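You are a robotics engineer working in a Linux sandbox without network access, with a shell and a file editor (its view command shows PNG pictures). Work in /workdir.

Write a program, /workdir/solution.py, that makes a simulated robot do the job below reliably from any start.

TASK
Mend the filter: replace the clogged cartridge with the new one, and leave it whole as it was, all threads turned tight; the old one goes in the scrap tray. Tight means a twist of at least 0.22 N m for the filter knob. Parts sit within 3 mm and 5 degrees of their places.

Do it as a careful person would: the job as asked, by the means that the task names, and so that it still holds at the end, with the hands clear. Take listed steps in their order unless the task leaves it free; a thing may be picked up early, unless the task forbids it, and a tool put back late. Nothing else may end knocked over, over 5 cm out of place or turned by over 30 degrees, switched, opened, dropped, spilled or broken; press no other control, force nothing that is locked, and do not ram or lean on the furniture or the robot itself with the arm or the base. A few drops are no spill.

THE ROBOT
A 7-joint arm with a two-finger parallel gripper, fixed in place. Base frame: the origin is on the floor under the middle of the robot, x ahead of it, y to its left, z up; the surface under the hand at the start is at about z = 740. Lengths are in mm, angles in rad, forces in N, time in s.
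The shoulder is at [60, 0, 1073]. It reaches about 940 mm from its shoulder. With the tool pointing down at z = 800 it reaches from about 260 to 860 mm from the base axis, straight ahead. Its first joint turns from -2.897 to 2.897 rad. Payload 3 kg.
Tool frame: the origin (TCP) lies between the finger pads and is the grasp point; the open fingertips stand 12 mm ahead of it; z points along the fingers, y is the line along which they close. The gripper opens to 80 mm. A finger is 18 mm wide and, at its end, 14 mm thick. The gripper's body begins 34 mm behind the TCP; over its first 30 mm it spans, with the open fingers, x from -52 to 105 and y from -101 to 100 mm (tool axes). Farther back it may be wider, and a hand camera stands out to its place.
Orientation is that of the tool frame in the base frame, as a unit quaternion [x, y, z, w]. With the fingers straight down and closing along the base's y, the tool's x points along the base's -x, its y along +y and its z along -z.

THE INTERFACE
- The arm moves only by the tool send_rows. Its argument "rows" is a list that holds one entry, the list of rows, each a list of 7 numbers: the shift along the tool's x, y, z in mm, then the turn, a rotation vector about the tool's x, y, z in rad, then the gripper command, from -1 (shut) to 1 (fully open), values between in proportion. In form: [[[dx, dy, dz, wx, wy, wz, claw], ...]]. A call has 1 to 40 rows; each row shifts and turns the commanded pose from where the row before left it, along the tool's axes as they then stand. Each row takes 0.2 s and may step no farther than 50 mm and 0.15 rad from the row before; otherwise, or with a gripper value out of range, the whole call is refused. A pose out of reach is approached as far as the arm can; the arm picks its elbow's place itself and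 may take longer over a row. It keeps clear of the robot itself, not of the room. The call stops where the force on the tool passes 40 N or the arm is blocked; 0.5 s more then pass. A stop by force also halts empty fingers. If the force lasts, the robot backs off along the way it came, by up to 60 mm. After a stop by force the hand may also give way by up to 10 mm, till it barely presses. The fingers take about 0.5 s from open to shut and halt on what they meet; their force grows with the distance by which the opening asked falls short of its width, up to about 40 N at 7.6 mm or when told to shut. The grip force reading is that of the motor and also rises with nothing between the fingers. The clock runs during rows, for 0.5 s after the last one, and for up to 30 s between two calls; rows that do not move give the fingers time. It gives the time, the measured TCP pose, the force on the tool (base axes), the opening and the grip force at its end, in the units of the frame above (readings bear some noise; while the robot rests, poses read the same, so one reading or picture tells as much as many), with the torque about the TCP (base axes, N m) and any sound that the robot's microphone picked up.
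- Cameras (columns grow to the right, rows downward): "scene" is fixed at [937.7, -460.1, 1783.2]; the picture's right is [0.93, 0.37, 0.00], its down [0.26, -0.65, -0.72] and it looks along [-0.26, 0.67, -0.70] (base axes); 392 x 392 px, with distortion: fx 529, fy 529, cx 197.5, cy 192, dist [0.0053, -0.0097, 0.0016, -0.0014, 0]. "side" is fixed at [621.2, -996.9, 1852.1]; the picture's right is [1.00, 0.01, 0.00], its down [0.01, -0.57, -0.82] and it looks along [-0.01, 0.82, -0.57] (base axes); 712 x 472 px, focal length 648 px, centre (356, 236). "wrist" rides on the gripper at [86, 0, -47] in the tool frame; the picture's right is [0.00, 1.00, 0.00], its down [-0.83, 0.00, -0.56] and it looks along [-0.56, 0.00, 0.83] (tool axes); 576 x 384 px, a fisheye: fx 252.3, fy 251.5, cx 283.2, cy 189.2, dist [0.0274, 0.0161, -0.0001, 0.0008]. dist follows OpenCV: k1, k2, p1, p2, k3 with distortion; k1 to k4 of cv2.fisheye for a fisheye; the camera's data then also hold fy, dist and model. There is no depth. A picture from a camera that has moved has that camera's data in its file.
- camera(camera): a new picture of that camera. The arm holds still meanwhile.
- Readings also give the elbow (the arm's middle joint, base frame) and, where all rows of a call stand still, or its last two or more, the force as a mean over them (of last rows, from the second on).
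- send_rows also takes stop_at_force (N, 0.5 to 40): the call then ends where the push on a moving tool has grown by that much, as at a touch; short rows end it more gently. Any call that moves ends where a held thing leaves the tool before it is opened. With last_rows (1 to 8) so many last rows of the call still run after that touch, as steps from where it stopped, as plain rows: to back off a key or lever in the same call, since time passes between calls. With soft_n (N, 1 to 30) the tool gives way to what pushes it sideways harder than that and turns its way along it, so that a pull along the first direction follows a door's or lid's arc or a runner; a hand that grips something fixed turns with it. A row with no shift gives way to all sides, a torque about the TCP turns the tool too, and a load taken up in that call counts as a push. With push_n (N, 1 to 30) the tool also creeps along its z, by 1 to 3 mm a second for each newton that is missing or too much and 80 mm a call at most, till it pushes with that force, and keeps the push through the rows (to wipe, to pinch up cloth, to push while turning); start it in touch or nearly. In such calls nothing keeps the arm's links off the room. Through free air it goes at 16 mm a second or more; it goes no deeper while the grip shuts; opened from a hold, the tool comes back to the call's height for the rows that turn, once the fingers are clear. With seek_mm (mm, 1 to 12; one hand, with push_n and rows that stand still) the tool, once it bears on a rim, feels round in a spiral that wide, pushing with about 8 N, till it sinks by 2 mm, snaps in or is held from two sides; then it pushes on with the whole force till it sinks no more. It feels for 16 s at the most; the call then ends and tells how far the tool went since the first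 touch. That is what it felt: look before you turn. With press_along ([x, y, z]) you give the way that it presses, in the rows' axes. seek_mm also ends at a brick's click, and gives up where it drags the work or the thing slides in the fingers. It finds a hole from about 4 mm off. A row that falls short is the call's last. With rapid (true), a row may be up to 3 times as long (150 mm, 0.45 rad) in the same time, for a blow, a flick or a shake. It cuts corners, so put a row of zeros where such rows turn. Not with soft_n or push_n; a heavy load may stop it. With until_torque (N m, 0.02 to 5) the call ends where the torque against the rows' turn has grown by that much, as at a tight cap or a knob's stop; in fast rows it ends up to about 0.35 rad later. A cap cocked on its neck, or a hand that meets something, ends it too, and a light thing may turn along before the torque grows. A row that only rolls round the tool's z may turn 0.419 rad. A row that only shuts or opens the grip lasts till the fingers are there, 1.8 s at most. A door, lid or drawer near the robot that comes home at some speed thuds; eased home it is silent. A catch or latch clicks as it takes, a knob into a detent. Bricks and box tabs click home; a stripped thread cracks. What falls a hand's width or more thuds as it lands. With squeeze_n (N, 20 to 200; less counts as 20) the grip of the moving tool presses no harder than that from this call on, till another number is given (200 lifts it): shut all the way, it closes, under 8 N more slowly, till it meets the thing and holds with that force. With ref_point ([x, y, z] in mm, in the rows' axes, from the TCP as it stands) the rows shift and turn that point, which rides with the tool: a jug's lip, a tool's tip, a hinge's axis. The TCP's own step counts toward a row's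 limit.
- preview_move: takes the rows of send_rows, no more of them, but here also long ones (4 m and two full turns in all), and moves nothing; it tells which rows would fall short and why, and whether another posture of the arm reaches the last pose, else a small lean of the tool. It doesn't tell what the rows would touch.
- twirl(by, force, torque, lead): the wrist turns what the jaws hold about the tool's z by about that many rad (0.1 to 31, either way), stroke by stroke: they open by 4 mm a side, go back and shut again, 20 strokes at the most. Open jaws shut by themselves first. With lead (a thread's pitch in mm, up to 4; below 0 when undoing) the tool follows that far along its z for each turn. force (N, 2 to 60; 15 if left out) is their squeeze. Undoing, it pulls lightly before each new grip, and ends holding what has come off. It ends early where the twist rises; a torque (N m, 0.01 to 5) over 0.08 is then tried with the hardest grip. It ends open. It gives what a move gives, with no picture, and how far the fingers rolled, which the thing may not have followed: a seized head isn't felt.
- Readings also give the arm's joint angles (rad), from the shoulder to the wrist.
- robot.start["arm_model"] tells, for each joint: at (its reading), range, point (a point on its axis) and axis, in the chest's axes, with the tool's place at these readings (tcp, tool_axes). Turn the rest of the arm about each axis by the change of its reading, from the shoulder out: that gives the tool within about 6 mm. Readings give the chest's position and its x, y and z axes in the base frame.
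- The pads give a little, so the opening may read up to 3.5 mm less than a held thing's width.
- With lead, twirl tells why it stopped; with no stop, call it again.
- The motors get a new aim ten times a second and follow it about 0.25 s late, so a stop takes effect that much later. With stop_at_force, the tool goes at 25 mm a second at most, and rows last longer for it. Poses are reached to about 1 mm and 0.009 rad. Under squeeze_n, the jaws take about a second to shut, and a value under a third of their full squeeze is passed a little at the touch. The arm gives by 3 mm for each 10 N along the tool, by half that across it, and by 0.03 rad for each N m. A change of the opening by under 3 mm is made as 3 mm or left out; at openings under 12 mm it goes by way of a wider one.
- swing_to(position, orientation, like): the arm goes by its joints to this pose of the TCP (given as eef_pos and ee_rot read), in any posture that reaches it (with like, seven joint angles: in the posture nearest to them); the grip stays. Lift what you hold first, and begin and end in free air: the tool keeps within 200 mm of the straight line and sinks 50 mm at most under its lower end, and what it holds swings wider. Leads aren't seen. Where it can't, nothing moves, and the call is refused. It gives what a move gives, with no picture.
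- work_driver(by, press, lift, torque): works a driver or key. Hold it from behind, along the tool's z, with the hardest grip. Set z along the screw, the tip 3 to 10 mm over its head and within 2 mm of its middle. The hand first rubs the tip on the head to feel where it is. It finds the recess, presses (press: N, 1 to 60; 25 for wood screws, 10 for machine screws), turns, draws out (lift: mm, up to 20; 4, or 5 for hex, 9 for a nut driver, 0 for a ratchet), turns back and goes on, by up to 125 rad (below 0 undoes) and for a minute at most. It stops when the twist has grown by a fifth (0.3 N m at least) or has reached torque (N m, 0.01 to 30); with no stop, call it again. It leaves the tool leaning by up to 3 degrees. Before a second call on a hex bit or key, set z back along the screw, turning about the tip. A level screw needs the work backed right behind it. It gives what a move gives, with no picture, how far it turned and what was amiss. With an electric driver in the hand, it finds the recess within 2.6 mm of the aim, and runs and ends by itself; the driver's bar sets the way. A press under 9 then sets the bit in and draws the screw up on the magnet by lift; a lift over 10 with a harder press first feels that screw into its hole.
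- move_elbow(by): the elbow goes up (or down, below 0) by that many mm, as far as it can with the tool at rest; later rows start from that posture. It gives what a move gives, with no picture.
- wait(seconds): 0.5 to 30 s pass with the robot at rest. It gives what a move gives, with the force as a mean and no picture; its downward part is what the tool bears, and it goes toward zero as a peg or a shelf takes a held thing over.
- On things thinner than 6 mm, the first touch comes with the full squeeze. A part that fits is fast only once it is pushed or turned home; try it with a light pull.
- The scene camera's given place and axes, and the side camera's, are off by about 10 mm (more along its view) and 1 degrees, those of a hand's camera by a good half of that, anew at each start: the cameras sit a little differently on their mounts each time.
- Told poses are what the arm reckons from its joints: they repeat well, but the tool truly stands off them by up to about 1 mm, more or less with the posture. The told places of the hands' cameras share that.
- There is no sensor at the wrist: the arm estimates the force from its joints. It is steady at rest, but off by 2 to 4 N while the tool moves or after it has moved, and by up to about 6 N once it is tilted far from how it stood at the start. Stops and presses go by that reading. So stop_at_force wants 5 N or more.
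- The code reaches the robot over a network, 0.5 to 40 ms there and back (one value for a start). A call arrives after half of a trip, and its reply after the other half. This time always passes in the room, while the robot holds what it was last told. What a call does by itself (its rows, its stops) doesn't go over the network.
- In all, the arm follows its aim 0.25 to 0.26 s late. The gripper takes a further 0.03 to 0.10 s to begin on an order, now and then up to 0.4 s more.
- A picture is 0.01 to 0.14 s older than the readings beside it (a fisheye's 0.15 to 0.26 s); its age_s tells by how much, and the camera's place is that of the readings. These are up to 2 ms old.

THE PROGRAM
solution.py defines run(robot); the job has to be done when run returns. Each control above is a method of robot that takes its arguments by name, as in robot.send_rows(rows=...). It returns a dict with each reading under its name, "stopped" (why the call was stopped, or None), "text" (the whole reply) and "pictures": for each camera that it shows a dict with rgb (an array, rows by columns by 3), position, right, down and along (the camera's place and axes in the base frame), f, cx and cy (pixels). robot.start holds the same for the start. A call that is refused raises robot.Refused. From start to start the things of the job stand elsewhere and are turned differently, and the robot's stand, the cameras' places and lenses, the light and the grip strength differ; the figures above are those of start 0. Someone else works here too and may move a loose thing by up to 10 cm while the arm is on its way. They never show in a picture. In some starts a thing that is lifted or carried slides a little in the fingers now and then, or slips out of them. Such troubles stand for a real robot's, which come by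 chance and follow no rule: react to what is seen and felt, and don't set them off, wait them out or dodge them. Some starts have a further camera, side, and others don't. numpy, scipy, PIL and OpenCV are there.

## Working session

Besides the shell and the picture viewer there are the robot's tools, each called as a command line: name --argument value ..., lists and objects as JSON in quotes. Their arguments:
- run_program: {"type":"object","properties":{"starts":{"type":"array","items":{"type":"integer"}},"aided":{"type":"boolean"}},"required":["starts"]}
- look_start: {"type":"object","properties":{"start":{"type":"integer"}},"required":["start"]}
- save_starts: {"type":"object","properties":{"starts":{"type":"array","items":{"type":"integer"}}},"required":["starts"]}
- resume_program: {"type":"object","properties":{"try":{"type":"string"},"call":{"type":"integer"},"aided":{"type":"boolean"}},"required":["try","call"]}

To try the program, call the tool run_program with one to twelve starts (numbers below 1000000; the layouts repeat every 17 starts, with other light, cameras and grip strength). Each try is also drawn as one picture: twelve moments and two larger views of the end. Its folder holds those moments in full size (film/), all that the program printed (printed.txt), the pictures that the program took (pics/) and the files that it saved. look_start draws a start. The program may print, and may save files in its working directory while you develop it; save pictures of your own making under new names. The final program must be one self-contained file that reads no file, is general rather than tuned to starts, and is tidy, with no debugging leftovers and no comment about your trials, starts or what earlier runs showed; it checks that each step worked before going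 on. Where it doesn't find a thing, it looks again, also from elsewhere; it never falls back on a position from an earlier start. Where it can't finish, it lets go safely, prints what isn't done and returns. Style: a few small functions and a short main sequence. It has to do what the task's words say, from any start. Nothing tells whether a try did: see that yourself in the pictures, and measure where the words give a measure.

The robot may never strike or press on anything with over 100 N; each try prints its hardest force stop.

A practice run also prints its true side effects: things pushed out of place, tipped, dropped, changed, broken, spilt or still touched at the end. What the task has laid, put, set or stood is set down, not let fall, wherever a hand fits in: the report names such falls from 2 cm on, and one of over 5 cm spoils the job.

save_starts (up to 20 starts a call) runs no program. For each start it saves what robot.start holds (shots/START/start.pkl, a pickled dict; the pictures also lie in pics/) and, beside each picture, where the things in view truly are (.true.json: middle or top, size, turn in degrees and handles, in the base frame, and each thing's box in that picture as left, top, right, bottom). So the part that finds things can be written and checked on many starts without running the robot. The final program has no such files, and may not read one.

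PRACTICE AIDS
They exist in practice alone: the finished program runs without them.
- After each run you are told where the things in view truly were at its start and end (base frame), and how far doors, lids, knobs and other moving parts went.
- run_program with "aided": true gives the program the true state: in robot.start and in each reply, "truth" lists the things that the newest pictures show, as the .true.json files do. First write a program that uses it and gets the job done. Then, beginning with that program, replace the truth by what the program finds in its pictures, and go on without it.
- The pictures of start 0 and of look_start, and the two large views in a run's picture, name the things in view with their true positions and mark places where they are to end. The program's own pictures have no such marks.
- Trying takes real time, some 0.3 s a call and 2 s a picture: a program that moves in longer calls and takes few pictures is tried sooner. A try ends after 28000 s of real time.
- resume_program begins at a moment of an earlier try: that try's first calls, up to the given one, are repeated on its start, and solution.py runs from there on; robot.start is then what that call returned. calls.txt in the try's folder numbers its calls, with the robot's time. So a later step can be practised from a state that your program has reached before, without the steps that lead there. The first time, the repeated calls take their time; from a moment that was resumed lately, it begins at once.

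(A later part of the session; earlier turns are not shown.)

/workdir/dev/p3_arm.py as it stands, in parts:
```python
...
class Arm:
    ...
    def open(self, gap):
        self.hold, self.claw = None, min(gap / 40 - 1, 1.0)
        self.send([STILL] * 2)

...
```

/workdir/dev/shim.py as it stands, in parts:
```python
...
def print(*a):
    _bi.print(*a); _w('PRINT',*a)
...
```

```bash
cd /workdir/runs; n=$(grep -n ">> screw_on" 057_start102008/log.txt | head -1 | cut -d: -f1); sed -n "$n,\$p" 057_start102008/log.txt | cut -c1-330 | head -90
```

```text
>> screw_on . knob
>> put_on . knob
  #179 send 12r [ 137.  -196.2    0.2] c1.00  t536.0 [699.6, -18.3, 1008.4] F [-1.8, 1.2, 0.3] Tz -0.04 gap 80.0  
  #180 camera wrist
     TRUE N[809.0, 195.0, 813.0] y74.0 t0 H[810.0, 194.0, 818.0] y-42.0 t0 K[702.0, -21.0, 751.0] y41.0 t180 O[658.0, 321.0, 793.0] y-45.0 t0 T[653.0, 317.0, 752.0] y-34.0 t0
   = spot_on_table . knob . -> ([700.19 -20.5  762.  ],[0. 0. 1.]) 
   = spot_tray . [651.97 317.69 765.  ] 220 -> rim[653.1 315.9 765. ] 
  #181 send 2r [0. 0. 0.] c0.48  t537.4 [699.7, -18.3, 1008.4] F [-1.8, 1.3, 0.3] Tz -0.04 gap 59.0  
   = choose . knob . -> (Pose([700.2 -20.5 756. ] yaw-az 0 tilt 0),Hold(knob [-0.  0. -6.] tilt 0 turn 0)) 
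  #182 send 40r [  0.1  -2.2 196.4] c0.48 {'stop_at_force': 7} t546.2 [698.8, -22.5, 811.8] F [-4.4, 1.3, 1.3] Tz 0.07 gap 59.0  
  #183 send 4r [-1.3  2.  -0.2] c0.48  t547.5 [700.5, -21.0, 812.6] F [-4.2, 1.1, 1.9] Tz 0.12 gap 59.0  
  #184 camera wrist
     TRUE N[809.0, 195.0, 813.0] y74.0 t0 H[810.0, 194.0, 818.0] y-42.0 t0 K[702.0, -21.0, 751.0] y41.0 t180 O[658.0, 321.0, 793.0] y-45.0 t0 T[653.0, 317.0, 752.0] y-34.0 t0
   = spot_on_table . knob . -> ([698.67 -19.69 762.  ],[0. 0. 1.]) 
  #185 send 4r [ 1.8  1.3 21.6] c0.48  t549.0 [698.6, -19.6, 790.4] F [-2.3, 2.3, 1.9] Tz 0.05 gap 59.0  
  #186 send 4r [-0.1 -0.1 -0.6] c0.48  t550.3 [698.7, -19.5, 791.5] F [-2.1, 1.6, 2.0] Tz 0.08 gap 59.0  
  #187 send 12r [-0.  -0.2 35.5] c0.48 {'stop_at_force': 7} t553.2 [698.7, -19.3, 755.5] F [-2.1, 2.6, 1.4] Tz 0.17 gap 59.0  
>> grasp . knob
  #188 send 2r [0. 0. 0.] c-1.00 {'squeeze_n': 30} t554.7 [698.7, -19.4, 755.5] F [-2.2, 2.6, 1.3] Tz 0.17 gap 36.2  
>> put_on_rod .
   = choose . knob . -> (Pose([810.2 194.2 893.5] yaw-az 7 tilt -0)) 
   = way bow 60: 81 81 39 39 39 39 39 39 39 39 39 39 39 39 39 52 102 102 116 163 163 177 177 177 177 177
  #189 send 40r [ -72.9  172.5 -147.1] c-1.00  t563.4 [754.1, 169.3, 902.5] F [-1.3, 1.6, 1.1] Tz 0.01 gap 35.6  
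  #190 send 12r [-61.4   4.9 -14.1] c-1.00  t566.3 [809.9, 194.1, 915.8] F [-2.6, 0.7, 0.7] Tz 0.11 gap 35.6  
  #191 camera wrist
     TRUE N[809.0, 195.0, 813.0] y74.0 t0 H[810.0, 194.0, 818.0] y-42.0 t0 K[813.0, 195.0, 911.0] y59.0 t180 O[658.0, 321.0, 793.0] y-45.0 t0 T[653.0, 317.0, 752.0] y-34.0 t0
   = check_hold . . -> None offset [ 0.04 -0.   -6.5 ] tilt -0.1
   = find_filter . . -> None [810.65 194.54 872.  ]
  #192 send 4r [-0.9  0.1 -0.7] c-1.00  t567.7 [811.2, 194.4, 916.8] F [-2.3, 0.6, 1.3] Tz 0.13 gap 35.6  
  #193 send 10r [ 0.4  0.3 29.3] c-1.00 {'stop_at_force': 7} t570.0 [811.5, 194.4, 901.3] F [-2.8, 0.4, 1.1] Tz 0.04 gap 35.6 STOP stopped in row 9: touch 
  #194 send 5r [ 0.7  0.4 13.8] c-1.00 {'stop_at_force': 7} t571.2 [811.3, 194.5, 901.3] F [-2.7, 0.5, 1.4] Tz -0.01 gap 35.6 STOP stopped in row 3: touch 
  #195 camera wrist
     TRUE N[809.0, 195.0, 813.0] y74.0 t0 H[810.0, 194.0, 818.0] y-42.0 t0 K[815.0, 196.0, 897.0] y59.0 t180 O[658.0, 321.0, 793.0] y-45.0 t0 T[653.0, 317.0, 752.0] y-34.0 t0
   = check_hold . . -> None offset [ 0.04 -0.   -6.5 ] tilt -0.1
  #196 send 4r [0. 0. 0.] c-1.00 {'push_n': 8, 'seek_mm': 5, 'press_along': [0.001965387563619916, 0.000374264230546766, 0.9999979985870026]} t588.3 [809.8, 199.9, 901.1] F [-4.7, -0.8, 8.7] Tz 0.11 gap 35.6  the tool went since the first touch: [-1.7, 5.5, 0.0]
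  #197 send 2r [0. 0. 0.] c0.48  t589.9 [809.8, 199.9, 901.1] F [-1.8, 0.6, 0.5] Tz -0.02 gap 58.6  
  #198 send 5r [  0.1  -0.2 -45. ] c0.48  t591.5 [809.1, 200.4, 940.9] F [0.0, 0.2, 1.2] Tz 0.08 gap 58.6  
  #199 send 6r [  0.1  -0.3 -67.1] c0.48  t593.2 [810.0, 200.5, 1008.2] F [-0.5, 0.9, -0.3] Tz -0.08 gap 58.6  
  #200 send 5r [ 1.4 -0.4  0.2] c0.48  t594.7 [809.1, 199.4, 1007.9] F [-1.5, 1.3, 0.4] Tz 0.23 gap 58.6  
  #201 camera wrist
     TRUE N[809.0, 195.0, 813.0] y74.0 t0 H[810.0, 194.0, 818.0] y-42.0 t0 K[817.0, 212.0, 887.0] y57.0 t152 O[658.0, 321.0, 793.0] y-45.0 t0 T[653.0, 317.0, 752.0] y-34.0 t0
   = spot_on_rod . knob . -> None 
   = spot_tray . [653.09 315.91 765.  ] 220 -> None 
PRINT Trying to screw the knob on: the knob is not on the rod
>> free_hand .
>> screw_on . knob
>> put_on . knob
  #202 send 4r [ 0.2 12.9 -0. ] c0.48  t596.2 [805.0, 211.5, 1008.3] F [-1.6, 1.9, 0.6] Tz 0.0 gap 58.6  
  #203 camera wrist
     TRUE N[809.0, 195.0, 813.0] y74.0 t0 H[810.0, 194.0, 818.0] y-42.0 t0 K[817.0, 212.0, 887.0] y57.0 t152 O[658.0, 321.0, 793.0] y-45.0 t0 T[653.0, 317.0, 752.0] y-34.0 t0
   = spot_on_rod . knob . -> None 
   = spot_tray . [653.09 315.91 765.  ] 220 -> None 
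  #204 send 2r [0. 0. 0.] c0.48  t597.2 [805.0, 211.5, 1008.3] F [-1.6, 1.8, 0.7] Tz 0.0 gap 58.6  
   = choose . knob . -> (Pose([815.8 213.9 888. ] yaw-az 20 tilt 0),Hold(knob [-0. -0. -6.] tilt 0 turn 0)) 
  #205 send 7r [-10.8  -2.1   0.3] c0.48  t599.8 [815.7, 214.3, 1007.2] F [-2.1, 1.1, 2.3] Tz 0.09 gap 58.6  
  #206 send 13r [-0.1 -0.4 63.2] c0.48 {'stop_at_force': 7} t603.0 [815.6, 214.0, 943.9] F [-1.7, 2.4, 1.1] Tz 0.17 gap 58.6  
  #207 send 4r [-0.1 -0.2 -0.1] c0.48  t604.3 [815.6, 214.1, 944.1] F [-1.8, 2.5, 1.0] Tz 0.15 gap 58.6  
  #208 camera wrist
     TRUE N[809.0, 195.0, 813.0] y74.0 t0 H[810.0, 194.0, 818.0] y-42.0 t0 K[817.0, 212.0, 887.0] y57.0 t152 O[658.0, 321.0, 793.0] y-45.0 t0 T[653.0, 317.0, 752.0] y-34.0 t0
   = spot_on_rod . knob . -> None 
  #209 send 4r [ 1.2  0.9 21.1] c0.48  t605.7 [814.6, 213.9, 923.1] F [-2.0, 1.9, 1.3] Tz 0.0 gap 58.6  
  #210 send 4r [0.2 0.6 0.1] c0.48  t607.0 [813.6, 214.4, 923.2] F [-1.6, 1.7, 1.4] Tz 0.06 gap 58.6  
  #211 send 12r [-0.3 -0.5 35.2] c0.48 {'stop_at_force': 7} t609.9 [814.2, 214.3, 887.7] F [-2.9, 1.5, 3.0] Tz 0.13 gap 58.6  
>> grasp . knob
  #212 send 2r [0. 0. 0.] c-1.00 {'squeeze_n': 30} t611.4 [814.2, 214.0, 888.2] F [-1.6, 1.9, 3.4] Tz 0.12 gap 37.0  
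>> put_on_rod .
  #213 send 4r [ 0. -0. -9.] c-1.00  t612.8 [814.1, 214.3, 896.6] F [-1.4, 2.1, 1.0] Tz 0.05 gap 37.0  
   = choose . knob . -> (Pose([810.6 194.5 894.2] yaw-az 21 tilt -0)) 
   = way bow -0: 177 177 177
  #214 send 7r [ 14.5 -14.  -20.5] c-1.00  t614.7 [810.4, 194.2, 918.1] F [-2.8, 1.0, 1.3] Tz 0.09 gap 37.0  
  #215 camera wrist
     TRUE N[809.0, 195.0, 813.0] y74.0 t0 H[810.0, 194.0, 818.0] y-42.0 t0 K[812.0, 195.0, 913.0] y61.0 t180 O[658.0, 321.0, 793.0] y-45.0 t0 T[653.0, 317.0, 752.0] y-34.0 t0
   = check_hold . . -> None offset [-0.05  0.   -5.8 ] tilt -0.3
   = find_filter . . -> None [810.6  194.34 872.  ]
  #216 send 4r [-0.2 -0.   0.9] c-1.00  t616.1 [810.5, 194.2, 916.7] F [-2.4, 0.6, 1.2] Tz 0.04 gap 37.0  
  #217 send 10r [-0.2  0.1 28.5] c-1.00 {'stop_at_force': 7} t618.3 [811.2, 194.8, 902.1] F [-2.4, 0.2, 1.7] Tz 0.28 gap 37.0 STOP stopped in row 8: touch 
  #218 send 5r [ 0.8 -0.  13.9] c-1.00 {'stop_at_force': 7} t619.5 [811.3, 194.8, 902.1] F [-2.3, -0.2, 2.4] Tz 0.15 gap 37.0 STOP stopped in row 3: touch 
  #219 camera wrist
     TRUE N[809.0, 195.0, 813.0] y74.0 t0 H[810.0, 194.0, 818.0] y-42.0 t0 K[813.0, 196.0, 897.0] y61.0 t180 O[658.0, 321.0, 793.0] y-45.0 t0 T[653.0, 317.0, 752.0] y-34.0 t0
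   = check_hold . . -> None offset [-0.05  0.   -5.8 ] tilt -0.3
  #220 send 4r [0. 0. 0.] c-1.00 {'push_n': 8, 'seek_mm': 5, 'press_along': [-0.004419533900083754, 0.0006756230023646807, 0.9999900055768884]} t636.7 [806.8, 198.1, 902.1] F [-1.2, 0.2, 8.8] Tz 0.1 gap 37.0  the tool went since the first touch: [-4.2, 3.4, -0.2]
  #221 send 2r [0. 0. 0.] c0.48  t638.2 [806.6, 198.0, 902.1] F [-1.1, 1.5, 1.2] Tz 0.12 gap 58.9  
  #222 send 5r [ -0.   -0.1 -45. ] c0.48  t639.7 [806.6, 199.3, 941.9] F [-2.7, 1.2, 1.0] Tz 0.06 gap 58.9  
  #223 send 6r [  0.3   0.2 -66.1] c0.48  t641.5 [806.5, 198.9, 1007.9] F [-1.5, 1.5, 0.1] Tz 0.12 gap 58.9  
  #224 send 7r [ 0.1 -0.8 -0.1] c0.48  t643.4 [806.7, 198.2, 1007.7] F [-0.1, 3.3, 0.9] Tz 0.02 gap 58.9  
  #225 camera wrist
     TRUE N[809.0, 195.0, 813.0] y74.0 t0 H[810.0, 194.0, 818.0] y-42.0 t0 K[801.0, 205.0, 891.0] y55.0 t142 O[658.0, 321.0, 793.0] y-45.0 t0 T[653.0, 317.0, 752.0] y-34.0 t0
   = spot_on_rod . knob . -> ([810.61 194.48 900.  ],[0. 0. 1.]) 
   = spot_tray . [653.09 315.91 765.  ] 220 -> None 
>> screw_down .
```

```bash
cd /workdir/runs; n=$(grep -n "INJECT" 057_start102006/log.txt | head -1 | cut -d: -f1); sed -n "$n,\$p" 057_start102006/log.txt | cut -c1-260 | head -90
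```

```text
INJECT drop new cartridge 1 at [735.6 192.3 969.2] bottom 137.16207606669786
  #101 send 3r [ -8.6  11.9 -22.9] c0.23  t373.6 [745.1, 204.4, 992.7] F [-0.7, 1.0, -0.8] Tz 0.03 gap 49.0  heard: thud
  #102 send 3r [0. 0. 0.] c-1.00  t375.0 [745.1, 204.0, 992.4] F [-0.8, 1.5, -2.1] Tz 0.0 gap 0.0  
PRINT Trying to fit the new cartridge: the new cartridge slipped out of the fingers
>> free_hand .
  #103 send 2r [0. 0. 0.] c-0.45  t376.5 [745.1, 204.0, 992.4] F [-0.8, 1.5, -2.0] Tz 0.0 gap 22.0  
  #104 send 4r [ -0.   -0.  -15.6] c-0.45  t377.8 [744.8, 203.7, 1007.6] F [0.4, 1.0, -1.1] Tz 0.01 gap 22.0  
>> put_on . new cartridge
  #105 send 7r [-0.2  0.3 -0.4] c-0.45  t379.7 [745.0, 204.0, 1008.8] F [0.4, 2.1, -0.2] Tz -0.02 gap 22.0  
  #106 camera wrist
     TRUE N[659.0, 107.0, 761.0] y-39.0 t90 H[795.0, -67.0, 794.0] y-45.0 t0 K[625.0, 142.0, 751.0] y-50.0 t0 O[600.0, 346.0, 793.0] y-46.0 t0 T[596.0, 343.0, 752.0] y-16.0 t0
   = spot_on_rod . new cartridge . -> None 
   = spot_lying . LYING_NEW [..] -> (0.5940580082122285,[683.44 137.55 762.  ],[-0.68 -0.73  0.  ]) 
   = spot_on_table . new cartridge . -> ([683.44 137.55 762.  ],[-0.68 -0.73  0.  ]) 
   = spot_tray . [597.91 340.62 765.  ] 220 -> None 
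>> look_down_on . new cartridge
  #107 send 4r [ -4.4 -22.7   0.7] c-0.45  t381.8 [756.5, 183.5, 1007.6] F [0.1, 1.5, -0.9] Tz 0.12 gap 22.0  
  #108 send 16r [ 0.5  0.2 77.6] c-0.45 {'stop_at_force': 7} t385.5 [756.3, 183.3, 929.1] F [0.1, 1.3, 0.1] Tz 0.01 gap 22.0  
  #109 send 4r [ 0.6  0.3 -0.9] c-0.45  t386.8 [755.2, 183.2, 930.3] F [-0.2, 1.8, -0.6] Tz 0.03 gap 22.0  
  #110 camera wrist
     TRUE N[659.0, 107.0, 761.0] y-39.0 t90 H[795.0, -67.0, 794.0] y-45.0 t0 K[625.0, 142.0, 751.0] y-50.0 t0 O[600.0, 346.0, 793.0] y-46.0 t0 T[596.0, 343.0, 752.0] y-16.0 t0
   = spot_lying . LYING_NEW [..] -> (0.5088627889312889,[683.96 136.77 762.  ],[-0.67 -0.74  0.  ]) 
   = spot_on_table . new cartridge . -> ([683.96 136.77 762.  ],[-0.67 -0.74  0.  ]) 
   = choose . new cartridge . -> (Pose([688.  141.2 762. ] yaw-az 35 tilt 30),Hold(new cartridge [ 5.2  0.  -3. ] tilt -60 turn 0)) 
  #111 send 2r [0. 0. 0.] c1.00  t389.0 [755.6, 183.2, 930.4] F [-1.8, 1.0, -0.4] Tz -0.01 gap 79.9  
  #112 send 6r [  0.3  -0.2 -77.6] c1.00  t390.7 [755.2, 183.1, 1007.4] F [-1.1, 2.7, -0.6] Tz 0.05 gap 79.9  
  #113 send 11r [ 75.1  -3.2 -17.7] c1.00  t393.4 [687.9, 141.8, 1009.0] F [0.9, 1.2, -1.5] Tz 0.09 gap 79.9  
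  #114 move {'by': 300} t394.2 [687.9, 141.8, 1009.0] F [0.9, 1.2, -1.4] Tz 0.09 gap 79.9  out of reach, approached as far as the arm can: row 1
  #115 send 38r [ 93.7   0.1 161.8] c1.00 {'stop_at_force': 7} t402.3 [687.7, 140.5, 819.5] F [0.3, 1.8, 0.1] Tz 0.08 gap 79.9  
  #116 send 4r [-1.9  0.3 -1.8] c1.00  t403.6 [687.4, 141.3, 821.7] F [-2.0, 0.6, -1.0] Tz 0.02 gap 79.9  
  #117 send 4r [12.  -0.5 21.6] c1.00  t405.0 [688.3, 141.2, 797.5] F [-0.5, 0.6, -1.0] Tz 0.01 gap 79.9  
  #118 send 4r [0.4 0.3 0.3] c1.00  t406.3 [688.2, 141.2, 796.5] F [-0.1, 1.3, -1.5] Tz -0.02 gap 79.9  
  #119 move {'by': 300} t407.4 [688.4, 140.3, 796.5] F [-1.7, 2.3, -0.3] Tz -0.06 gap 79.9  out of reach, approached as far as the arm can: row 1
  #120 send 12r [17.  1. 30.] c1.00 {'stop_at_force': 7} t410.3 [687.8, 142.0, 762.6] F [-0.3, 1.9, -1.4] Tz 0.06 gap 79.9  
>> grasp . new cartridge Hold(new cartridge [ 5.2  0.  -3. ] tilt -60 turn 0)
  #121 send 2r [0. 0. 0.] c-1.00 {'squeeze_n': 30} t411.6 [687.6, 142.1, 762.8] F [0.4, 2.2, -0.7] Tz 0.09 gap 43.6  
>> park .
   = free_spot . new cartridge -> [726.62  60.46 740.  ] 
   = choose . new cartridge . -> (Pose([726.6  60.5 832. ] yaw-az 100 tilt -60)) 
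   = way bow -0: 77 84 90 97 103 109 114 115 115 115 114 111 113 115 116 117 117 117 123 123 123
  #122 send 32r [ 23.  -56.1 -67.7] c-1.00  t418.7 [727.3, 61.5, 862.6] F [-2.8, -0.7, 1.7] Tz 0.25 gap 43.6  
  #123 camera wrist
     TRUE N[730.0, 61.0, 908.0] y88.0 t3 H[795.0, -67.0, 794.0] y-45.0 t0 K[625.0, 142.0, 751.0] y-50.0 t0 O[600.0, 346.0, 793.0] y-46.0 t0 T[596.0, 343.0, 752.0] y-16.0 t0
   = check_hold . . -> None offset [ 5.2  0.  -3. ] tilt -60.0
>> stand . [726.62  60.46 740.  ]
  #124 send 4r [0.4 0.9 0.7] c-1.00  t420.1 [726.4, 60.1, 862.5] F [-5.0, -0.3, 0.5] Tz 0.41 gap 43.6  
  #125 move {'by': 300} t421.1 [726.5, 60.1, 862.6] F [-3.7, 0.3, 0.3] Tz 0.28 gap 43.6  out of reach, approached as far as the arm can: row 1
  #126 send 16r [-39.6  -0.1  22.6] c-1.00 {'stop_at_force': 7} t424.9 [726.9, 60.7, 816.3] F [-3.8, 0.1, 0.9] Tz 0.3 gap 43.6  
PRINT Trying to fit the new cartridge: the new cartridge did not come to rest where it should
>> free_hand .
>> park .
   = free_spot . new cartridge -> [678.62  20.46 740.  ] 
   = choose . new cartridge . -> (Pose([678.6  20.5 832. ] yaw-az 50 tilt -60)) 
   = way bow 0: 115 134 134 134 134 134 134 134 134 134 134 134 134 134 134 134
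  #127 send 23r [72.9 39.8 10.9] c-1.00  t430.2 [677.6, 20.7, 873.6] F [-0.7, 1.9, 0.6] Tz 0.03 gap 43.6  
  #128 camera wrist
     TRUE N[678.0, 18.0, 920.0] y34.0 t3 H[795.0, -67.0, 794.0] y-45.0 t0 K[625.0, 142.0, 751.0] y-50.0 t0 O[600.0, 346.0, 793.0] y-46.0 t0 T[596.0, 343.0, 752.0] y-16.0 t0
   = check_hold . . -> None offset [ 5.2  0.  -3. ] tilt -60.0
>> stand . [678.62  20.46 740.  ]
  #129 send 4r [-0.2 -1.  -0.4] c-1.00  t431.6 [678.9, 19.8, 873.8] F [-1.2, 1.6, 0.5] Tz 0.1 gap 43.6  
  #130 move {'by': 300} t432.6 [679.4, 19.8, 874.5] F [-2.4, 0.2, 0.3] Tz 0.12 gap 43.6  out of reach, approached as far as the arm can: row 1
  #131 send 20r [-49.8   1.   28.8] c-1.00 {'stop_at_force': 7} t437.1 [678.7, 21.9, 816.4] F [-1.9, 0.6, 0.5] Tz 0.08 gap 43.6  
PRINT Trying to fit the new cartridge: the new cartridge did not come to rest where it should
>> free_hand .
>> park .
   = free_spot . new cartridge -> [794.62  64.46 740.  ] 
   = choose . new cartridge . -> (Pose([794.6  64.5 832. ] yaw-az 130 tilt -60)) 
   = way bow 0: 134 134 134 134 134 134 134 134 134 134 134 134 134 134 134 134 134 134 134 134 115 115 115 115
  #132 send 32r [  15.5 -107.2  -50.2] c-1.00  t444.2 [794.8, 64.6, 855.7] F [-4.6, -0.5, 0.7] Tz 0.3 gap 43.6  
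  #133 camera wrist
     TRUE N[798.0, 65.0, 902.0] y117.0 t3 H[795.0, -67.0, 794.0] y-45.0 t0 K[625.0, 142.0, 751.0] y-50.0 t0 O[600.0, 346.0, 793.0] y-46.0 t0 T[596.0, 343.0, 752.0] y-16.0 t0
   = check_hold . . -> None offset [ 5.2  0.  -3. ] tilt -60.0
>> stand . [794.62  64.46 740.  ]
  #134 send 4r [-0.   0.2 -0. ] c-1.00  t445.6 [794.8, 64.7, 855.5] F [-4.0, 0.8, -0.3] Tz 0.23 gap 43.6  
  #135 move {'by': 300} t446.8 [794.6, 63.8, 855.3] F [-3.9, -0.3, 0.3] Tz 0.28 gap 43.6  out of reach, approached as far as the arm can: row 1
  #136 send 13r [-33.5  -0.4  18.6] c-1.00 {'stop_at_force': 7} t449.9 [793.6, 65.5, 817.0] F [-3.5, 0.7, 0.2] Tz 0.31 gap 43.6  
PRINT Trying to fit the new cartridge: the new cartridge did not come to rest where it should
>> free_hand .
>> park .
   = free_spot . new cartridge -> [758.62  80.46 740.  ] 
   = choose . new cartridge . -> (Pose([758.6  80.5 832. ] yaw-az 120 tilt -60)) 
   = way bow -0: 115 115 115 115
  #137 send 13r [ 15.8  16.4 -48.7] c-1.00  t453.1 [758.2, 80.0, 854.6] F [-4.2, 0.2, 0.1] Tz 0.27 gap 43.6  
  #138 camera wrist
     TRUE N[761.0, 80.0, 901.0] y108.0 t3 H[795.0, -67.0, 794.0] y-45.0 t0 K[625.0, 142.0, 751.0] y-50.0 t0 O[600.0, 346.0, 793.0] y-46.0 t0 T[596.0, 343.0, 752.0] y-16.0 t0
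   = check_hold . . -> None offset [ 5.2  0.  -3. ] tilt -60.0
>> stand . [758.62  80.46 740.  ]
  #139 send 4r [-0.1 -0.6 -0.1] c-1.00  t454.5 [759.4, 80.4, 854.6] F [-3.5, -0.4, 1.0] Tz 0.2 gap 43.6  
  #140 move {'by': 300} t455.4 [759.5, 80.4, 854.6] F [-3.5, -0.4, 1.0] Tz 0.2 gap 43.6  out of reach, approached as far as the arm can: row 1
  #141 send 13r [-32.8   0.7  18.3] c-1.00 {'stop_at_force': 7} t458.5 [758.1, 80.2, 817.4] F [-3.4, -0.4, 0.4] Tz 0.29 gap 43.6  
```

```bash
cd /workdir/runs; n=$(grep -n ">> screw_down" 057_start102008/log.txt | head -1 | cut -d: -f1); sed -n "$n,\$p" 057_start102008/log.txt | cut -c1-300 | head -75; grep -h "TRUE" 057_start102008/log.txt | grep -o "K\[[^]]*\] y[^ ]* t[0-9]*" | uniq | head -12; grep -n INJECT 057_start102008/log.txt
```

```text
>> screw_down .
  #226 send 2r [0. 0. 0.] c0.48  t644.5 [806.7, 198.2, 1007.7] F [-0.1, 3.3, 1.0] Tz 0.02 gap 58.9  
   = choose . knob . -> (Pose([810.6 194.5 894. ] yaw-az 0 tilt 0),Hold(knob [-0.  0. -6.] tilt 0 turn 0)) 
  #227 send 12r [-3.  -4.7 57.7] c0.48 {'stop_at_force': 7} t647.5 [810.7, 194.6, 950.0] F [-1.3, 0.2, 1.1] Tz 0.07 gap 58.9  
  #228 send 4r [ 0.1 -0.1 -0. ] c0.48  t648.9 [810.8, 194.8, 949.9] F [-1.7, 0.0, 1.1] Tz 0.08 gap 58.9  
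  #229 camera wrist
     TRUE N[809.0, 195.0, 813.0] y74.0 t0 H[810.0, 194.0, 818.0] y-42.0 t0 K[801.0, 205.0, 891.0] y55.0 t142 O[658.0, 321.0, 793.0] y-45.0 t0 T[653.0, 317.0, 752.0] y-34.0 t0
   = spot_on_rod . knob . -> ([810.63 194.3  900.  ],[0. 0. 1.]) 
  #230 send 4r [ 0.4 -0.5 20.9] c0.48  t650.3 [810.3, 193.6, 929.6] F [-2.8, 0.8, -0.1] Tz 0.0 gap 58.9  
  #231 send 4r [-0.5  0.6  0.6] c0.48  t651.6 [810.4, 194.7, 928.7] F [-2.4, 1.0, 0.7] Tz -0.12 gap 58.9  
  #232 send 12r [-0.1 -0.3 34.7] c0.48 {'stop_at_force': 7} t654.5 [811.1, 194.7, 894.4] F [-2.5, 3.1, 1.4] Tz 0.16 gap 58.9  
  #233 twir {'force': 30, 'by': 14, 'lead': 1.0, 'torque': 0.15} t709.4 [809.5, 194.4, 894.3] F [-2.2, 0.6, -0.1] Tz 0.18 gap 12.1  heard: thud | fingers rolled: 13.998 | strokes: 6
  #234 twir {'force': 30, 'by': 14, 'lead': 1.0, 'torque': 0.15} t775.2 [809.9, 193.8, 895.0] F [-1.6, 1.9, 0.5] Tz 0.07 gap 12.2  fingers rolled: 13.998 | strokes: 6
  #235 twir {'force': 30, 'by': 14, 'lead': 1.0, 'torque': 0.15} t821.9 [809.7, 193.9, 895.5] F [-1.3, 2.5, 1.1] Tz 0.0 gap 12.1 STOP the twist at the wrist rose to the torque asked for fingers rolled: 4.538 | strokes: 8
>> tighten .
  #236 send 2r [0. 0. 0.] c0.48  t823.2 [809.7, 193.9, 895.5] F [-1.5, 2.5, 1.1] Tz 0.0 gap 58.7  
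   = choose . knob . -> (Pose([810.6 194.3 888. ] yaw-az 0 tilt 0),Hold(knob [-0.  0. -6.] tilt 0 turn 0)) 
  #237 send 7r [  -1.9    0.  -112.5] c0.48  t825.2 [809.4, 193.7, 1008.1] F [-2.5, 1.4, 1.5] Tz -0.02 gap 58.7  
  #238 send 19r [-0.6  1.1  0.1] c0.48  t829.5 [810.9, 193.7, 1007.4] F [-2.0, 1.6, 0.2] Tz -0.01 gap 58.7  
  #239 send 13r [ 0.2  0.6 63.4] c0.48 {'stop_at_force': 7} t832.6 [811.0, 193.8, 943.8] F [-1.9, -0.9, 0.9] Tz 0.0 gap 58.7  
  #240 send 4r [ 0.2  0.6 -0.2] c0.48  t833.9 [810.5, 195.2, 944.4] F [-1.1, -0.6, -0.1] Tz 0.14 gap 58.7  
  #241 camera wrist
     TRUE N[810.0, 194.0, 813.0] y74.0 t0 H[810.0, 194.0, 818.0] y-42.0 t0 K[699.0, 75.0, 754.0] y175.0 t40 O[658.0, 321.0, 793.0] y-45.0 t0 T[653.0, 317.0, 752.0] y-34.0 t0
PRINT Trying to screw the knob on: the knob is not on the lid
>> free_hand .
  #242 send 6r [  0.3  -0.2 -63.6] c0.48  t835.8 [810.3, 194.7, 1007.4] F [-1.3, 1.0, 1.3] Tz 0.14 gap 58.7  
>> make_room . knob
>> screw_on . knob
>> put_on . knob
  #243 send 4r [ 0.2 -0.5 -0.6] c0.48  t837.1 [810.4, 194.6, 1008.6] F [-1.5, 0.9, 1.4] Tz 0.14 gap 58.7  
  #244 camera wrist
     TRUE N[810.0, 194.0, 813.0] y74.0 t0 H[810.0, 194.0, 818.0] y-42.0 t0 K[699.0, 75.0, 754.0] y175.0 t40 O[658.0, 321.0, 793.0] y-45.0 t0 T[653.0, 317.0, 752.0] y-34.0 t0
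   = spot_on_rod . knob . -> None 
   = spot_dropped_knob . [..] [..] -> None 
   = spot_on_table . knob . -> None 
   = spot_tray . [653.09 315.91 765.  ] 220 -> None 
  #245 send 9r [169.9  -0.2 -39.4] c0.48  t839.8 [646.2, 151.7, 1048.4] F [-0.8, -0.1, -0.2] Tz -0.02 gap 58.7  
  #246 camera wrist
     TRUE N[810.0, 194.0, 813.0] y74.0 t0 H[810.0, 194.0, 818.0] y-42.0 t0 K[699.0, 75.0, 754.0] y175.0 t40 O[658.0, 321.0, 793.0] y-45.0 t0 T[653.0, 317.0, 752.0] y-34.0 t0
   = spot_on_rod . knob . -> None 
   = spot_lying . LYING_KNOB [..] -> (0.6867276004874034,[689.93  65.55 758.5 ],[-0.33 -0.94  0.  ]) 
   = spot_dropped_knob . [..] [..] -> ([689.93  65.55 758.5 ],[-0.33 -0.94  0.  ]) 
   = spot_on_table . knob . -> ([689.93  65.55 758.5 ],[-0.33 -0.94  0.  ]) 
   = spot_tray . [653.09 315.91 765.  ] 220 -> rim[653.  318.3 765. ] 
>> look_down_on . knob
  #247 send 7r [-71.  -86.9  40.6] c0.48  t842.2 [733.1, 81.0, 1007.8] F [-2.1, 0.6, 1.3] Tz 0.12 gap 58.7  
  #248 send 16r [-0.3 -0.4 77.8] c0.48 {'stop_at_force': 7} t846.0 [733.4, 81.3, 929.8] F [-0.1, 0.8, 3.2] Tz 0.15 gap 58.7  
  #249 send 4r [ 0.2 -0.6 -0.2] c0.48  t847.3 [732.3, 80.4, 929.3] F [-0.8, 1.1, 2.4] Tz 0.09 gap 58.7  
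  #250 camera wrist
     TRUE N[810.0, 194.0, 813.0] y74.0 t0 H[810.0, 194.0, 818.0] y-42.0 t0 K[699.0, 75.0, 754.0] y175.0 t40 O[658.0, 321.0, 793.0] y-45.0 t0 T[653.0, 317.0, 752.0] y-34.0 t0
   = spot_lying . LYING_KNOB [..] -> (0.16256482045248974,[697.01  73.88 758.5 ],[-0.62 -0.79  0.  ]) 
   = spot_dropped_knob . [..] [..] -> ([698.15  75.94 762.  ],[0. 0. 0.]) 
   = spot_on_table . knob . -> ([698.15  75.94 762.  ],[0. 0. 0.]) 
>> right_knob . knob
   = choose . knob . -> (Pose([698.1  75.9 756. ] yaw-az -10 tilt 0),Hold(knob [-0.  0. -6.] tilt 0 turn 0)) 
  #251 send 2r [0. 0. 0.] c-1.00 {'squeeze_n': 30} t850.2 [733.0, 80.3, 929.5] F [-1.3, 1.1, 2.5] Tz 0.11 gap 0.0  
  #252 send 6r [ -0.2   0.3 -78.5] c-1.00  t852.0 [733.0, 80.7, 1008.3] F [-1.0, -0.3, 1.7] Tz 0.14 gap 0.0  
  #253 send 5r [35.1 -2.   0.3] c-1.00  t853.5 [698.2, 76.2, 1007.8] F [-0.6, -0.3, 1.1] Tz 0.03 gap 0.0  
  #254 send 39r [  0.2  -0.3 193.8] c-1.00 {'stop_at_force': 7} t861.8 [698.4, 75.9, 813.4] F [-2.4, 0.5, 2.0] Tz 0.28 gap 0.0  
  #255 send 4r [ 0.3  0.  -0.6] c-1.00  t863.1 [698.2, 75.9, 812.9] F [-2.9, 0.2, 1.7] Tz 0.18 gap 0.0  
  #256 send 25r [ 0.1  0.  48.9] c-1.00 {'stop_at_force': 7} t867.2 [698.5, 76.6, 785.6] F [-1.8, 1.0, 3.4] Tz 0.08 gap 0.0 STOP stopped in row 18: touch 
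  #257 send 11r [ 0.4 -0.7 21.6] c-1.00 {'stop_at_force': 7} t868.5 [698.3, 76.7, 784.5] F [-1.9, 1.4, 1.2] Tz 0.06 gap 0.0 STOP stopped in row 4: touch 
  #258 send 11r [ 0.1 -0.8 20.5] c-1.00 {'stop_at_force': 7} t870.6 [698.4, 75.9, 774.3] F [-2.9, 0.1, 2.7] Tz 0.11 gap 0.0 STOP stopped in row 8: touch 
  #259 send 6r [ 0.3  0.  10.3] c-1.00 {'stop_at_force': 7} t872.0 [698.6, 75.9, 774.4] F [-2.8, -0.2, 2.6] Tz 0.07 gap 0.0 STOP stopped in row 4: touch 
  #260 send 11r [  -0.     0.  -233.6] c-1.00  t874.7 [698.0, 75.4, 1007.5] F [0.1, 0.2, 1.1] Tz 0.11 gap 0.0  
  #261 send 2r [0. 0. 0.] c0.48  t875.8 [698.0, 75.4, 1007.4] F [0.1, 0.2, 1.1] Tz 0.12 gap 59.0  
   = choose . knob . -> (Pose([698.1  75.9 756. ] yaw-az 20 tilt 0),Hold(knob [-0.  0. -6.] tilt 0 turn 0)) 
  #262 send 9r [-0.2  0.5 -0.6] c0.48  t878.4 [699.0, 76.1, 1008.0] F [-0.8, 1.1, 0.8] Tz 0.0 gap 59.0  
  #263 send 40r [  0.8   0.2 196. ] c0.48 {'stop_at_force': 7} t886.9 [697.8, 76.6, 812.1] F [-1.5, 1.1, 0.8] Tz 0.19 gap 59.0  
  #264 send 4r [-0.  -0.7  0.1] c0.48  t888.2 [698.9, 76.2, 812.2] F [-2.2, 1.3, 0.3] Tz 0.29 gap 59.0  
  #265 camera wrist
     TRUE N[810.0, 194.0, 813.0] y74.0 t0 H[810.0, 194.0, 818.0] y-42.0 t0 K[699.0, 75.0, 751.0] y180.0 t0 O[658.0, 321.0, 793.0] y-45.0 t0 T[653.0, 317.0, 752.0] y-34.0 t0
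   = spot_on_table . knob . -> ([699.42  75.47 762.  ],[0. 0. 1.]) 
  #266 send 4r [-0.2 -0.9 21.2] c0.48  t889.7 [699.0, 74.7, 791.0] F [-1.4, 0.9, -0.3] Tz 0.18 gap 59.0  
  #267 send 4r [-0.7  0.5 -0. ] c0.48  t891.0 [699.7, 75.7, 790.7] F [-1.5, 0.2, -0.2] Tz 0.02 gap 59.0  
K[810.0, 194.0, 883.0] y-45.0 t0
K[747.0, 35.0, 773.0] y-58.0 t0
K[746.0, 35.0, 751.0] y-58.0 t0
K[702.0, -21.0, 751.0] y41.0 t180
K[813.0, 195.0, 911.0] y59.0 t180
K[815.0, 196.0, 897.0] y59.0 t180
K[817.0, 212.0, 887.0] y57.0 t152
K[812.0, 195.0, 913.0] y61.0 t180
K[813.0, 196.0, 897.0] y61.0 t180
K[801.0, 205.0, 891.0] y55.0 t142
K[699.0, 75.0, 754.0] y175.0 t40
K[699.0, 75.0, 751.0] y180.0 t0
189:INJECT drop new cartridge 1 at [794.1 131.2 929.3] bottom 96.19094709851629
```

```bash
cd /workdir/runs; python - <<'E'
import glob,re
for f in sorted(glob.glob('0[2-5]*/log.txt')):
    part=''
    for l in open(f):
        if l.startswith('>> put_on .'): part=l.split()[3]
        if 'seek_mm' in l: print(f[:-8],part,re.sub(r"\{.*\}","",l.strip())[:260])
E
```

```text
020_start1 knob #180 send 4r [0. 0. 0.] c-1.00  t531.3 [385.6, 548.7, 894.3] F [-1.2, 0.0, 0.0] Tz -0.04 gap 37.3 STOP stopped in row 4: it sank and bears again, or is held from two sides the tool went since the first touch: [-1.0, -0.4, -6.4]
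020_start10 knob #162 send 4r [0. 0. 0.] c-1.00  t511.1 [699.9, 230.6, 894.7] F [3.7, 1.4, 0.1] Tz 0.0 gap 37.5 STOP stopped in row 4: it sank and bears again, or is held from two sides the tool went since the first touch: [-3.2, 0.7, 0.8]
020_start13 knob #384 send 4r [0. 0. 0.] c-1.00  t1031.4 [744.6, 265.1, 899.2] F [-7.8, 5.7, 8.8] Tz -0.16 gap 33.0  the tool went since the first touch: [4.1, 0.1, -2.4] | hardest press of base, trunk or arm so far: 39 N | stops so far: 3
020_start13 knob #388 send 4r [0. 0. 0.] c-1.00  t1049.0 [748.9, 271.7, 893.0] F [0.3, 1.8, -0.5] Tz -0.05 gap 32.5 STOP stopped in row 4: it sank and bears again, or is held from two sides the tool went since the first touch: [3.3, 3.4, -6.5] | hardest press of base, trunk or
020_start15 housing #293 send 4r [0. 0. 0.] c-1.00  t781.9 [774.2, 231.2, 864.7] F [0.8, 0.0, -0.5] Tz 0.07 gap 57.9 STOP stopped in row 4: it sank and bears again, or is held from two sides the tool went since the first touch: [-1.1, -0.8, -16.5]
021_start12 knob #237 send 4r [0. 0. 0.] c-1.00  t652.0 [525.6, 405.8, 894.4] F [0.5, -1.2, 2.5] Tz 0.17 gap 37.0 STOP stopped in row 4: it sank and bears again, or is held from two sides the tool went since the first touch: [-0.4, -1.4, -6.6]
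021_start13 knob #249 send 4r [0. 0. 0.] c-1.00  t721.0 [739.9, 266.0, 894.0] F [-3.7, -2.2, 1.6] Tz 0.06 gap 36.6 STOP stopped in row 4: it sank and bears again, or is held from two sides the tool went since the first touch: [-1.1, 0.0, -6.6]
021_start2 knob #172 send 4r [0. 0. 0.] c-1.00  t558.7 [609.1, -428.7, 893.4] F [8.1, -5.9, 6.8] Tz 0.02 gap 37.4  the tool went since the first touch: [-1.1, 5.2, -5.7] | stops so far: 1, the hardest at 40 N
021_start3 knob #219 send 4r [0. 0. 0.] c-1.00  t675.4 [774.2, 159.6, 893.7] F [-2.3, -5.3, 5.4] Tz -0.07 gap 37.5  the tool went since the first touch: [-0.1, 0.7, -0.5]
023_start202 knob #149 send 4r [0. 0. 0.] c-1.00  t513.2 [772.2, 232.8, 893.7] F [-0.8, -6.1, 6.2] Tz 0.1 gap 35.6  the tool went since the first touch: [-1.7, 2.9, -1.0]
028_start5001 knob #204 send 4r [0. 0. 0.] c-1.00  t618.9 [774.2, 158.9, 893.2] F [-0.1, -0.6, -2.2] Tz 0.11 gap 37.3 STOP stopped in row 4: it sank and bears again, or is held from two sides the tool went since the first touch: [-0.2, -0.7, -6.4]
028_start5002 knob #148 send 4r [0. 0. 0.] c-1.00  t481.0 [704.0, 300.6, 894.1] F [3.9, 1.6, -0.1] Tz 0.11 gap 35.6 STOP stopped in row 4: it sank and bears again, or is held from two sides the tool went since the first touch: [-1.2, -0.8, 0.2]
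028_start5004 knob #181 send 4r [0. 0. 0.] c-1.00  t545.7 [774.4, 229.6, 893.4] F [-0.8, -0.9, 1.7] Tz -0.07 gap 35.8 STOP stopped in row 4: it sank and bears again, or is held from two sides the tool went since the first touch: [-0.6, -0.3, -6.3]
028_start5007 housing #132 send 4r [0. 0. 0.] c-1.00  t441.8 [632.0, 299.3, 864.0] F [1.7, 3.6, -1.3] Tz 0.11 gap 57.5 STOP stopped in row 4: it sank and bears again, or is held from two sides the tool went since the first touch: [-1.5, -1.2, -3.3]
029_start70002 housing #135 send 4r [0. 0. 0.] c-1.00  t456.8 [739.3, 265.5, 862.9] F [0.1, 0.9, 0.4] Tz 0.09 gap 56.0 STOP stopped in row 4: it sank and bears again, or is held from two sides the tool went since the first touch: [-1.0, -0.4, -17.2]
029_start70010 knob #157 send 4r [0. 0. 0.] c-1.00  t511.2 [703.7, 301.3, 900.6] F [-5.1, -1.4, 8.8] Tz 0.08 gap 37.0  the tool went since the first touch: [-0.1, -0.1, -0.4]
029_start70010 knob #161 send 4r [0. 0. 0.] c-1.00  t530.7 [710.9, 304.2, 902.2] F [-8.5, -2.4, 8.7] Tz 0.02 gap 37.0  the tool went since the first touch: [7.3, 2.9, 1.6]
029_start70010 knob #165 send 4r [0. 0. 0.] c-1.00  t550.0 [710.3, 302.2, 899.7] F [-10.4, -3.5, 11.0] Tz -0.06 gap 37.0  the tool went since the first touch: [-0.3, -1.5, -2.0]
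049_start81006 knob #152 send 4r [0. 0. 0.] c-1.00  t505.4 [385.2, 546.0, 892.7] F [6.2, -6.3, 8.4] Tz -0.11 gap 35.7  the tool went since the first touch: [-0.2, -1.9, -0.3]
049_start81008 knob #147 send 4r [0. 0. 0.] c-1.00  t480.7 [773.0, 160.2, 894.0] F [0.1, -0.4, 0.6] Tz 0.04 gap 35.7 STOP stopped in row 4: it sank and bears again, or is held from two sides the tool went since the first touch: [-1.1, -0.5, -6.7]
050_start81005 knob #170 send 4r [0. 0. 0.] c-1.00  t534.4 [707.2, 299.3, 893.3] F [1.1, -1.0, 10.8] Tz 0.04 gap 36.8  the tool went since the first touch: [3.7, -2.8, -0.2]
050_start81009 housing #157 send 4r [0. 0. 0.] c-1.00  t534.1 [704.5, 300.0, 864.6] F [0.2, 0.1, 7.8] Tz 0.11 gap 57.7  the tool went since the first touch: [-0.7, -1.5, -0.3]
050_start92002 housing #134 send 4r [0. 0. 0.] c-1.00  t451.8 [774.0, 229.1, 864.1] F [2.2, 0.6, -0.4] Tz -0.12 gap 57.8 STOP stopped in row 4: it sank and bears again, or is held from two sides the tool went since the first touch: [-1.4, -0.7, -3.1]
051_start102006 knob #195 send 4r [0. 0. 0.] c-1.00  t598.9 [773.8, 229.1, 893.6] F [7.1, 2.4, 5.8] Tz -0.03 gap 35.6  the tool went since the first touch: [-0.6, -0.2, -0.2]
051_start102015 knob #215 send 4r [0. 0. 0.] c-1.00  t621.6 [775.6, 229.7, 894.0] F [-3.9, -2.8, 0.4] Tz -0.15 gap 35.9 STOP stopped in row 4: it sank and bears again, or is held from two sides the tool went since the first touch: [0.9, 0.9, -0.8] | hardest press of base, trunk or
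057_start102008 housing #173 send 4r [0. 0. 0.] c-1.00  t527.2 [811.8, 194.5, 864.6] F [-3.8, -0.1, 1.1] Tz 0.04 gap 57.2 STOP stopped in row 4: it sank and bears again, or is held from two sides the tool went since the first touch: [-0.2, -0.1, -7.0]
057_start102008 knob #196 send 4r [0. 0. 0.] c-1.00  t588.3 [809.8, 199.9, 901.1] F [-4.7, -0.8, 8.7] Tz 0.11 gap 35.6  the tool went since the first touch: [-1.7, 5.5, 0.0]
057_start102008 knob #220 send 4r [0. 0. 0.] c-1.00  t636.7 [806.8, 198.1, 902.1] F [-1.2, 0.2, 8.8] Tz 0.1 gap 37.0  the tool went since the first touch: [-4.2, 3.4, -0.2]
057_start102008 knob #276 send 4r [0. 0. 0.] c-1.00  t925.2 [811.3, 198.9, 903.3] F [-4.3, -6.6, 9.0] Tz 0.16 gap 35.8  the tool went since the first touch: [1.3, 4.3, 0.3]
057_start102008 knob #280 send 4r [0. 0. 0.] c-1.00  t944.8 [807.1, 195.6, 902.4] F [6.4, -1.9, 8.9] Tz 0.1 gap 35.8  the tool went since the first touch: [-3.7, -1.2, 0.0]
057_start102008 knob #284 send 4r [0. 0. 0.] c-1.00  t964.5 [811.0, 196.8, 901.4] F [-5.2, -5.1, 8.5] Tz 0.06 gap 35.8  the tool went since the first touch: [1.0, 1.8, 0.1]
057_start102015 knob #177 send 4r [0. 0. 0.] c-1.00  t548.4 [783.0, 226.9, 894.4] F [-9.4, -0.2, 7.5] Tz -0.02 gap 36.6  the tool went since the first touch: [8.0, -2.4, 1.2]
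057_start110017 knob #215 send 4r [0. 0. 0.] c-1.00  t622.2 [703.4, 229.0, 894.0] F [-0.1, 0.3, 8.6] Tz -0.06 gap 36.6  the tool went since the first touch: [0.0, 0.1, -0.6]
```

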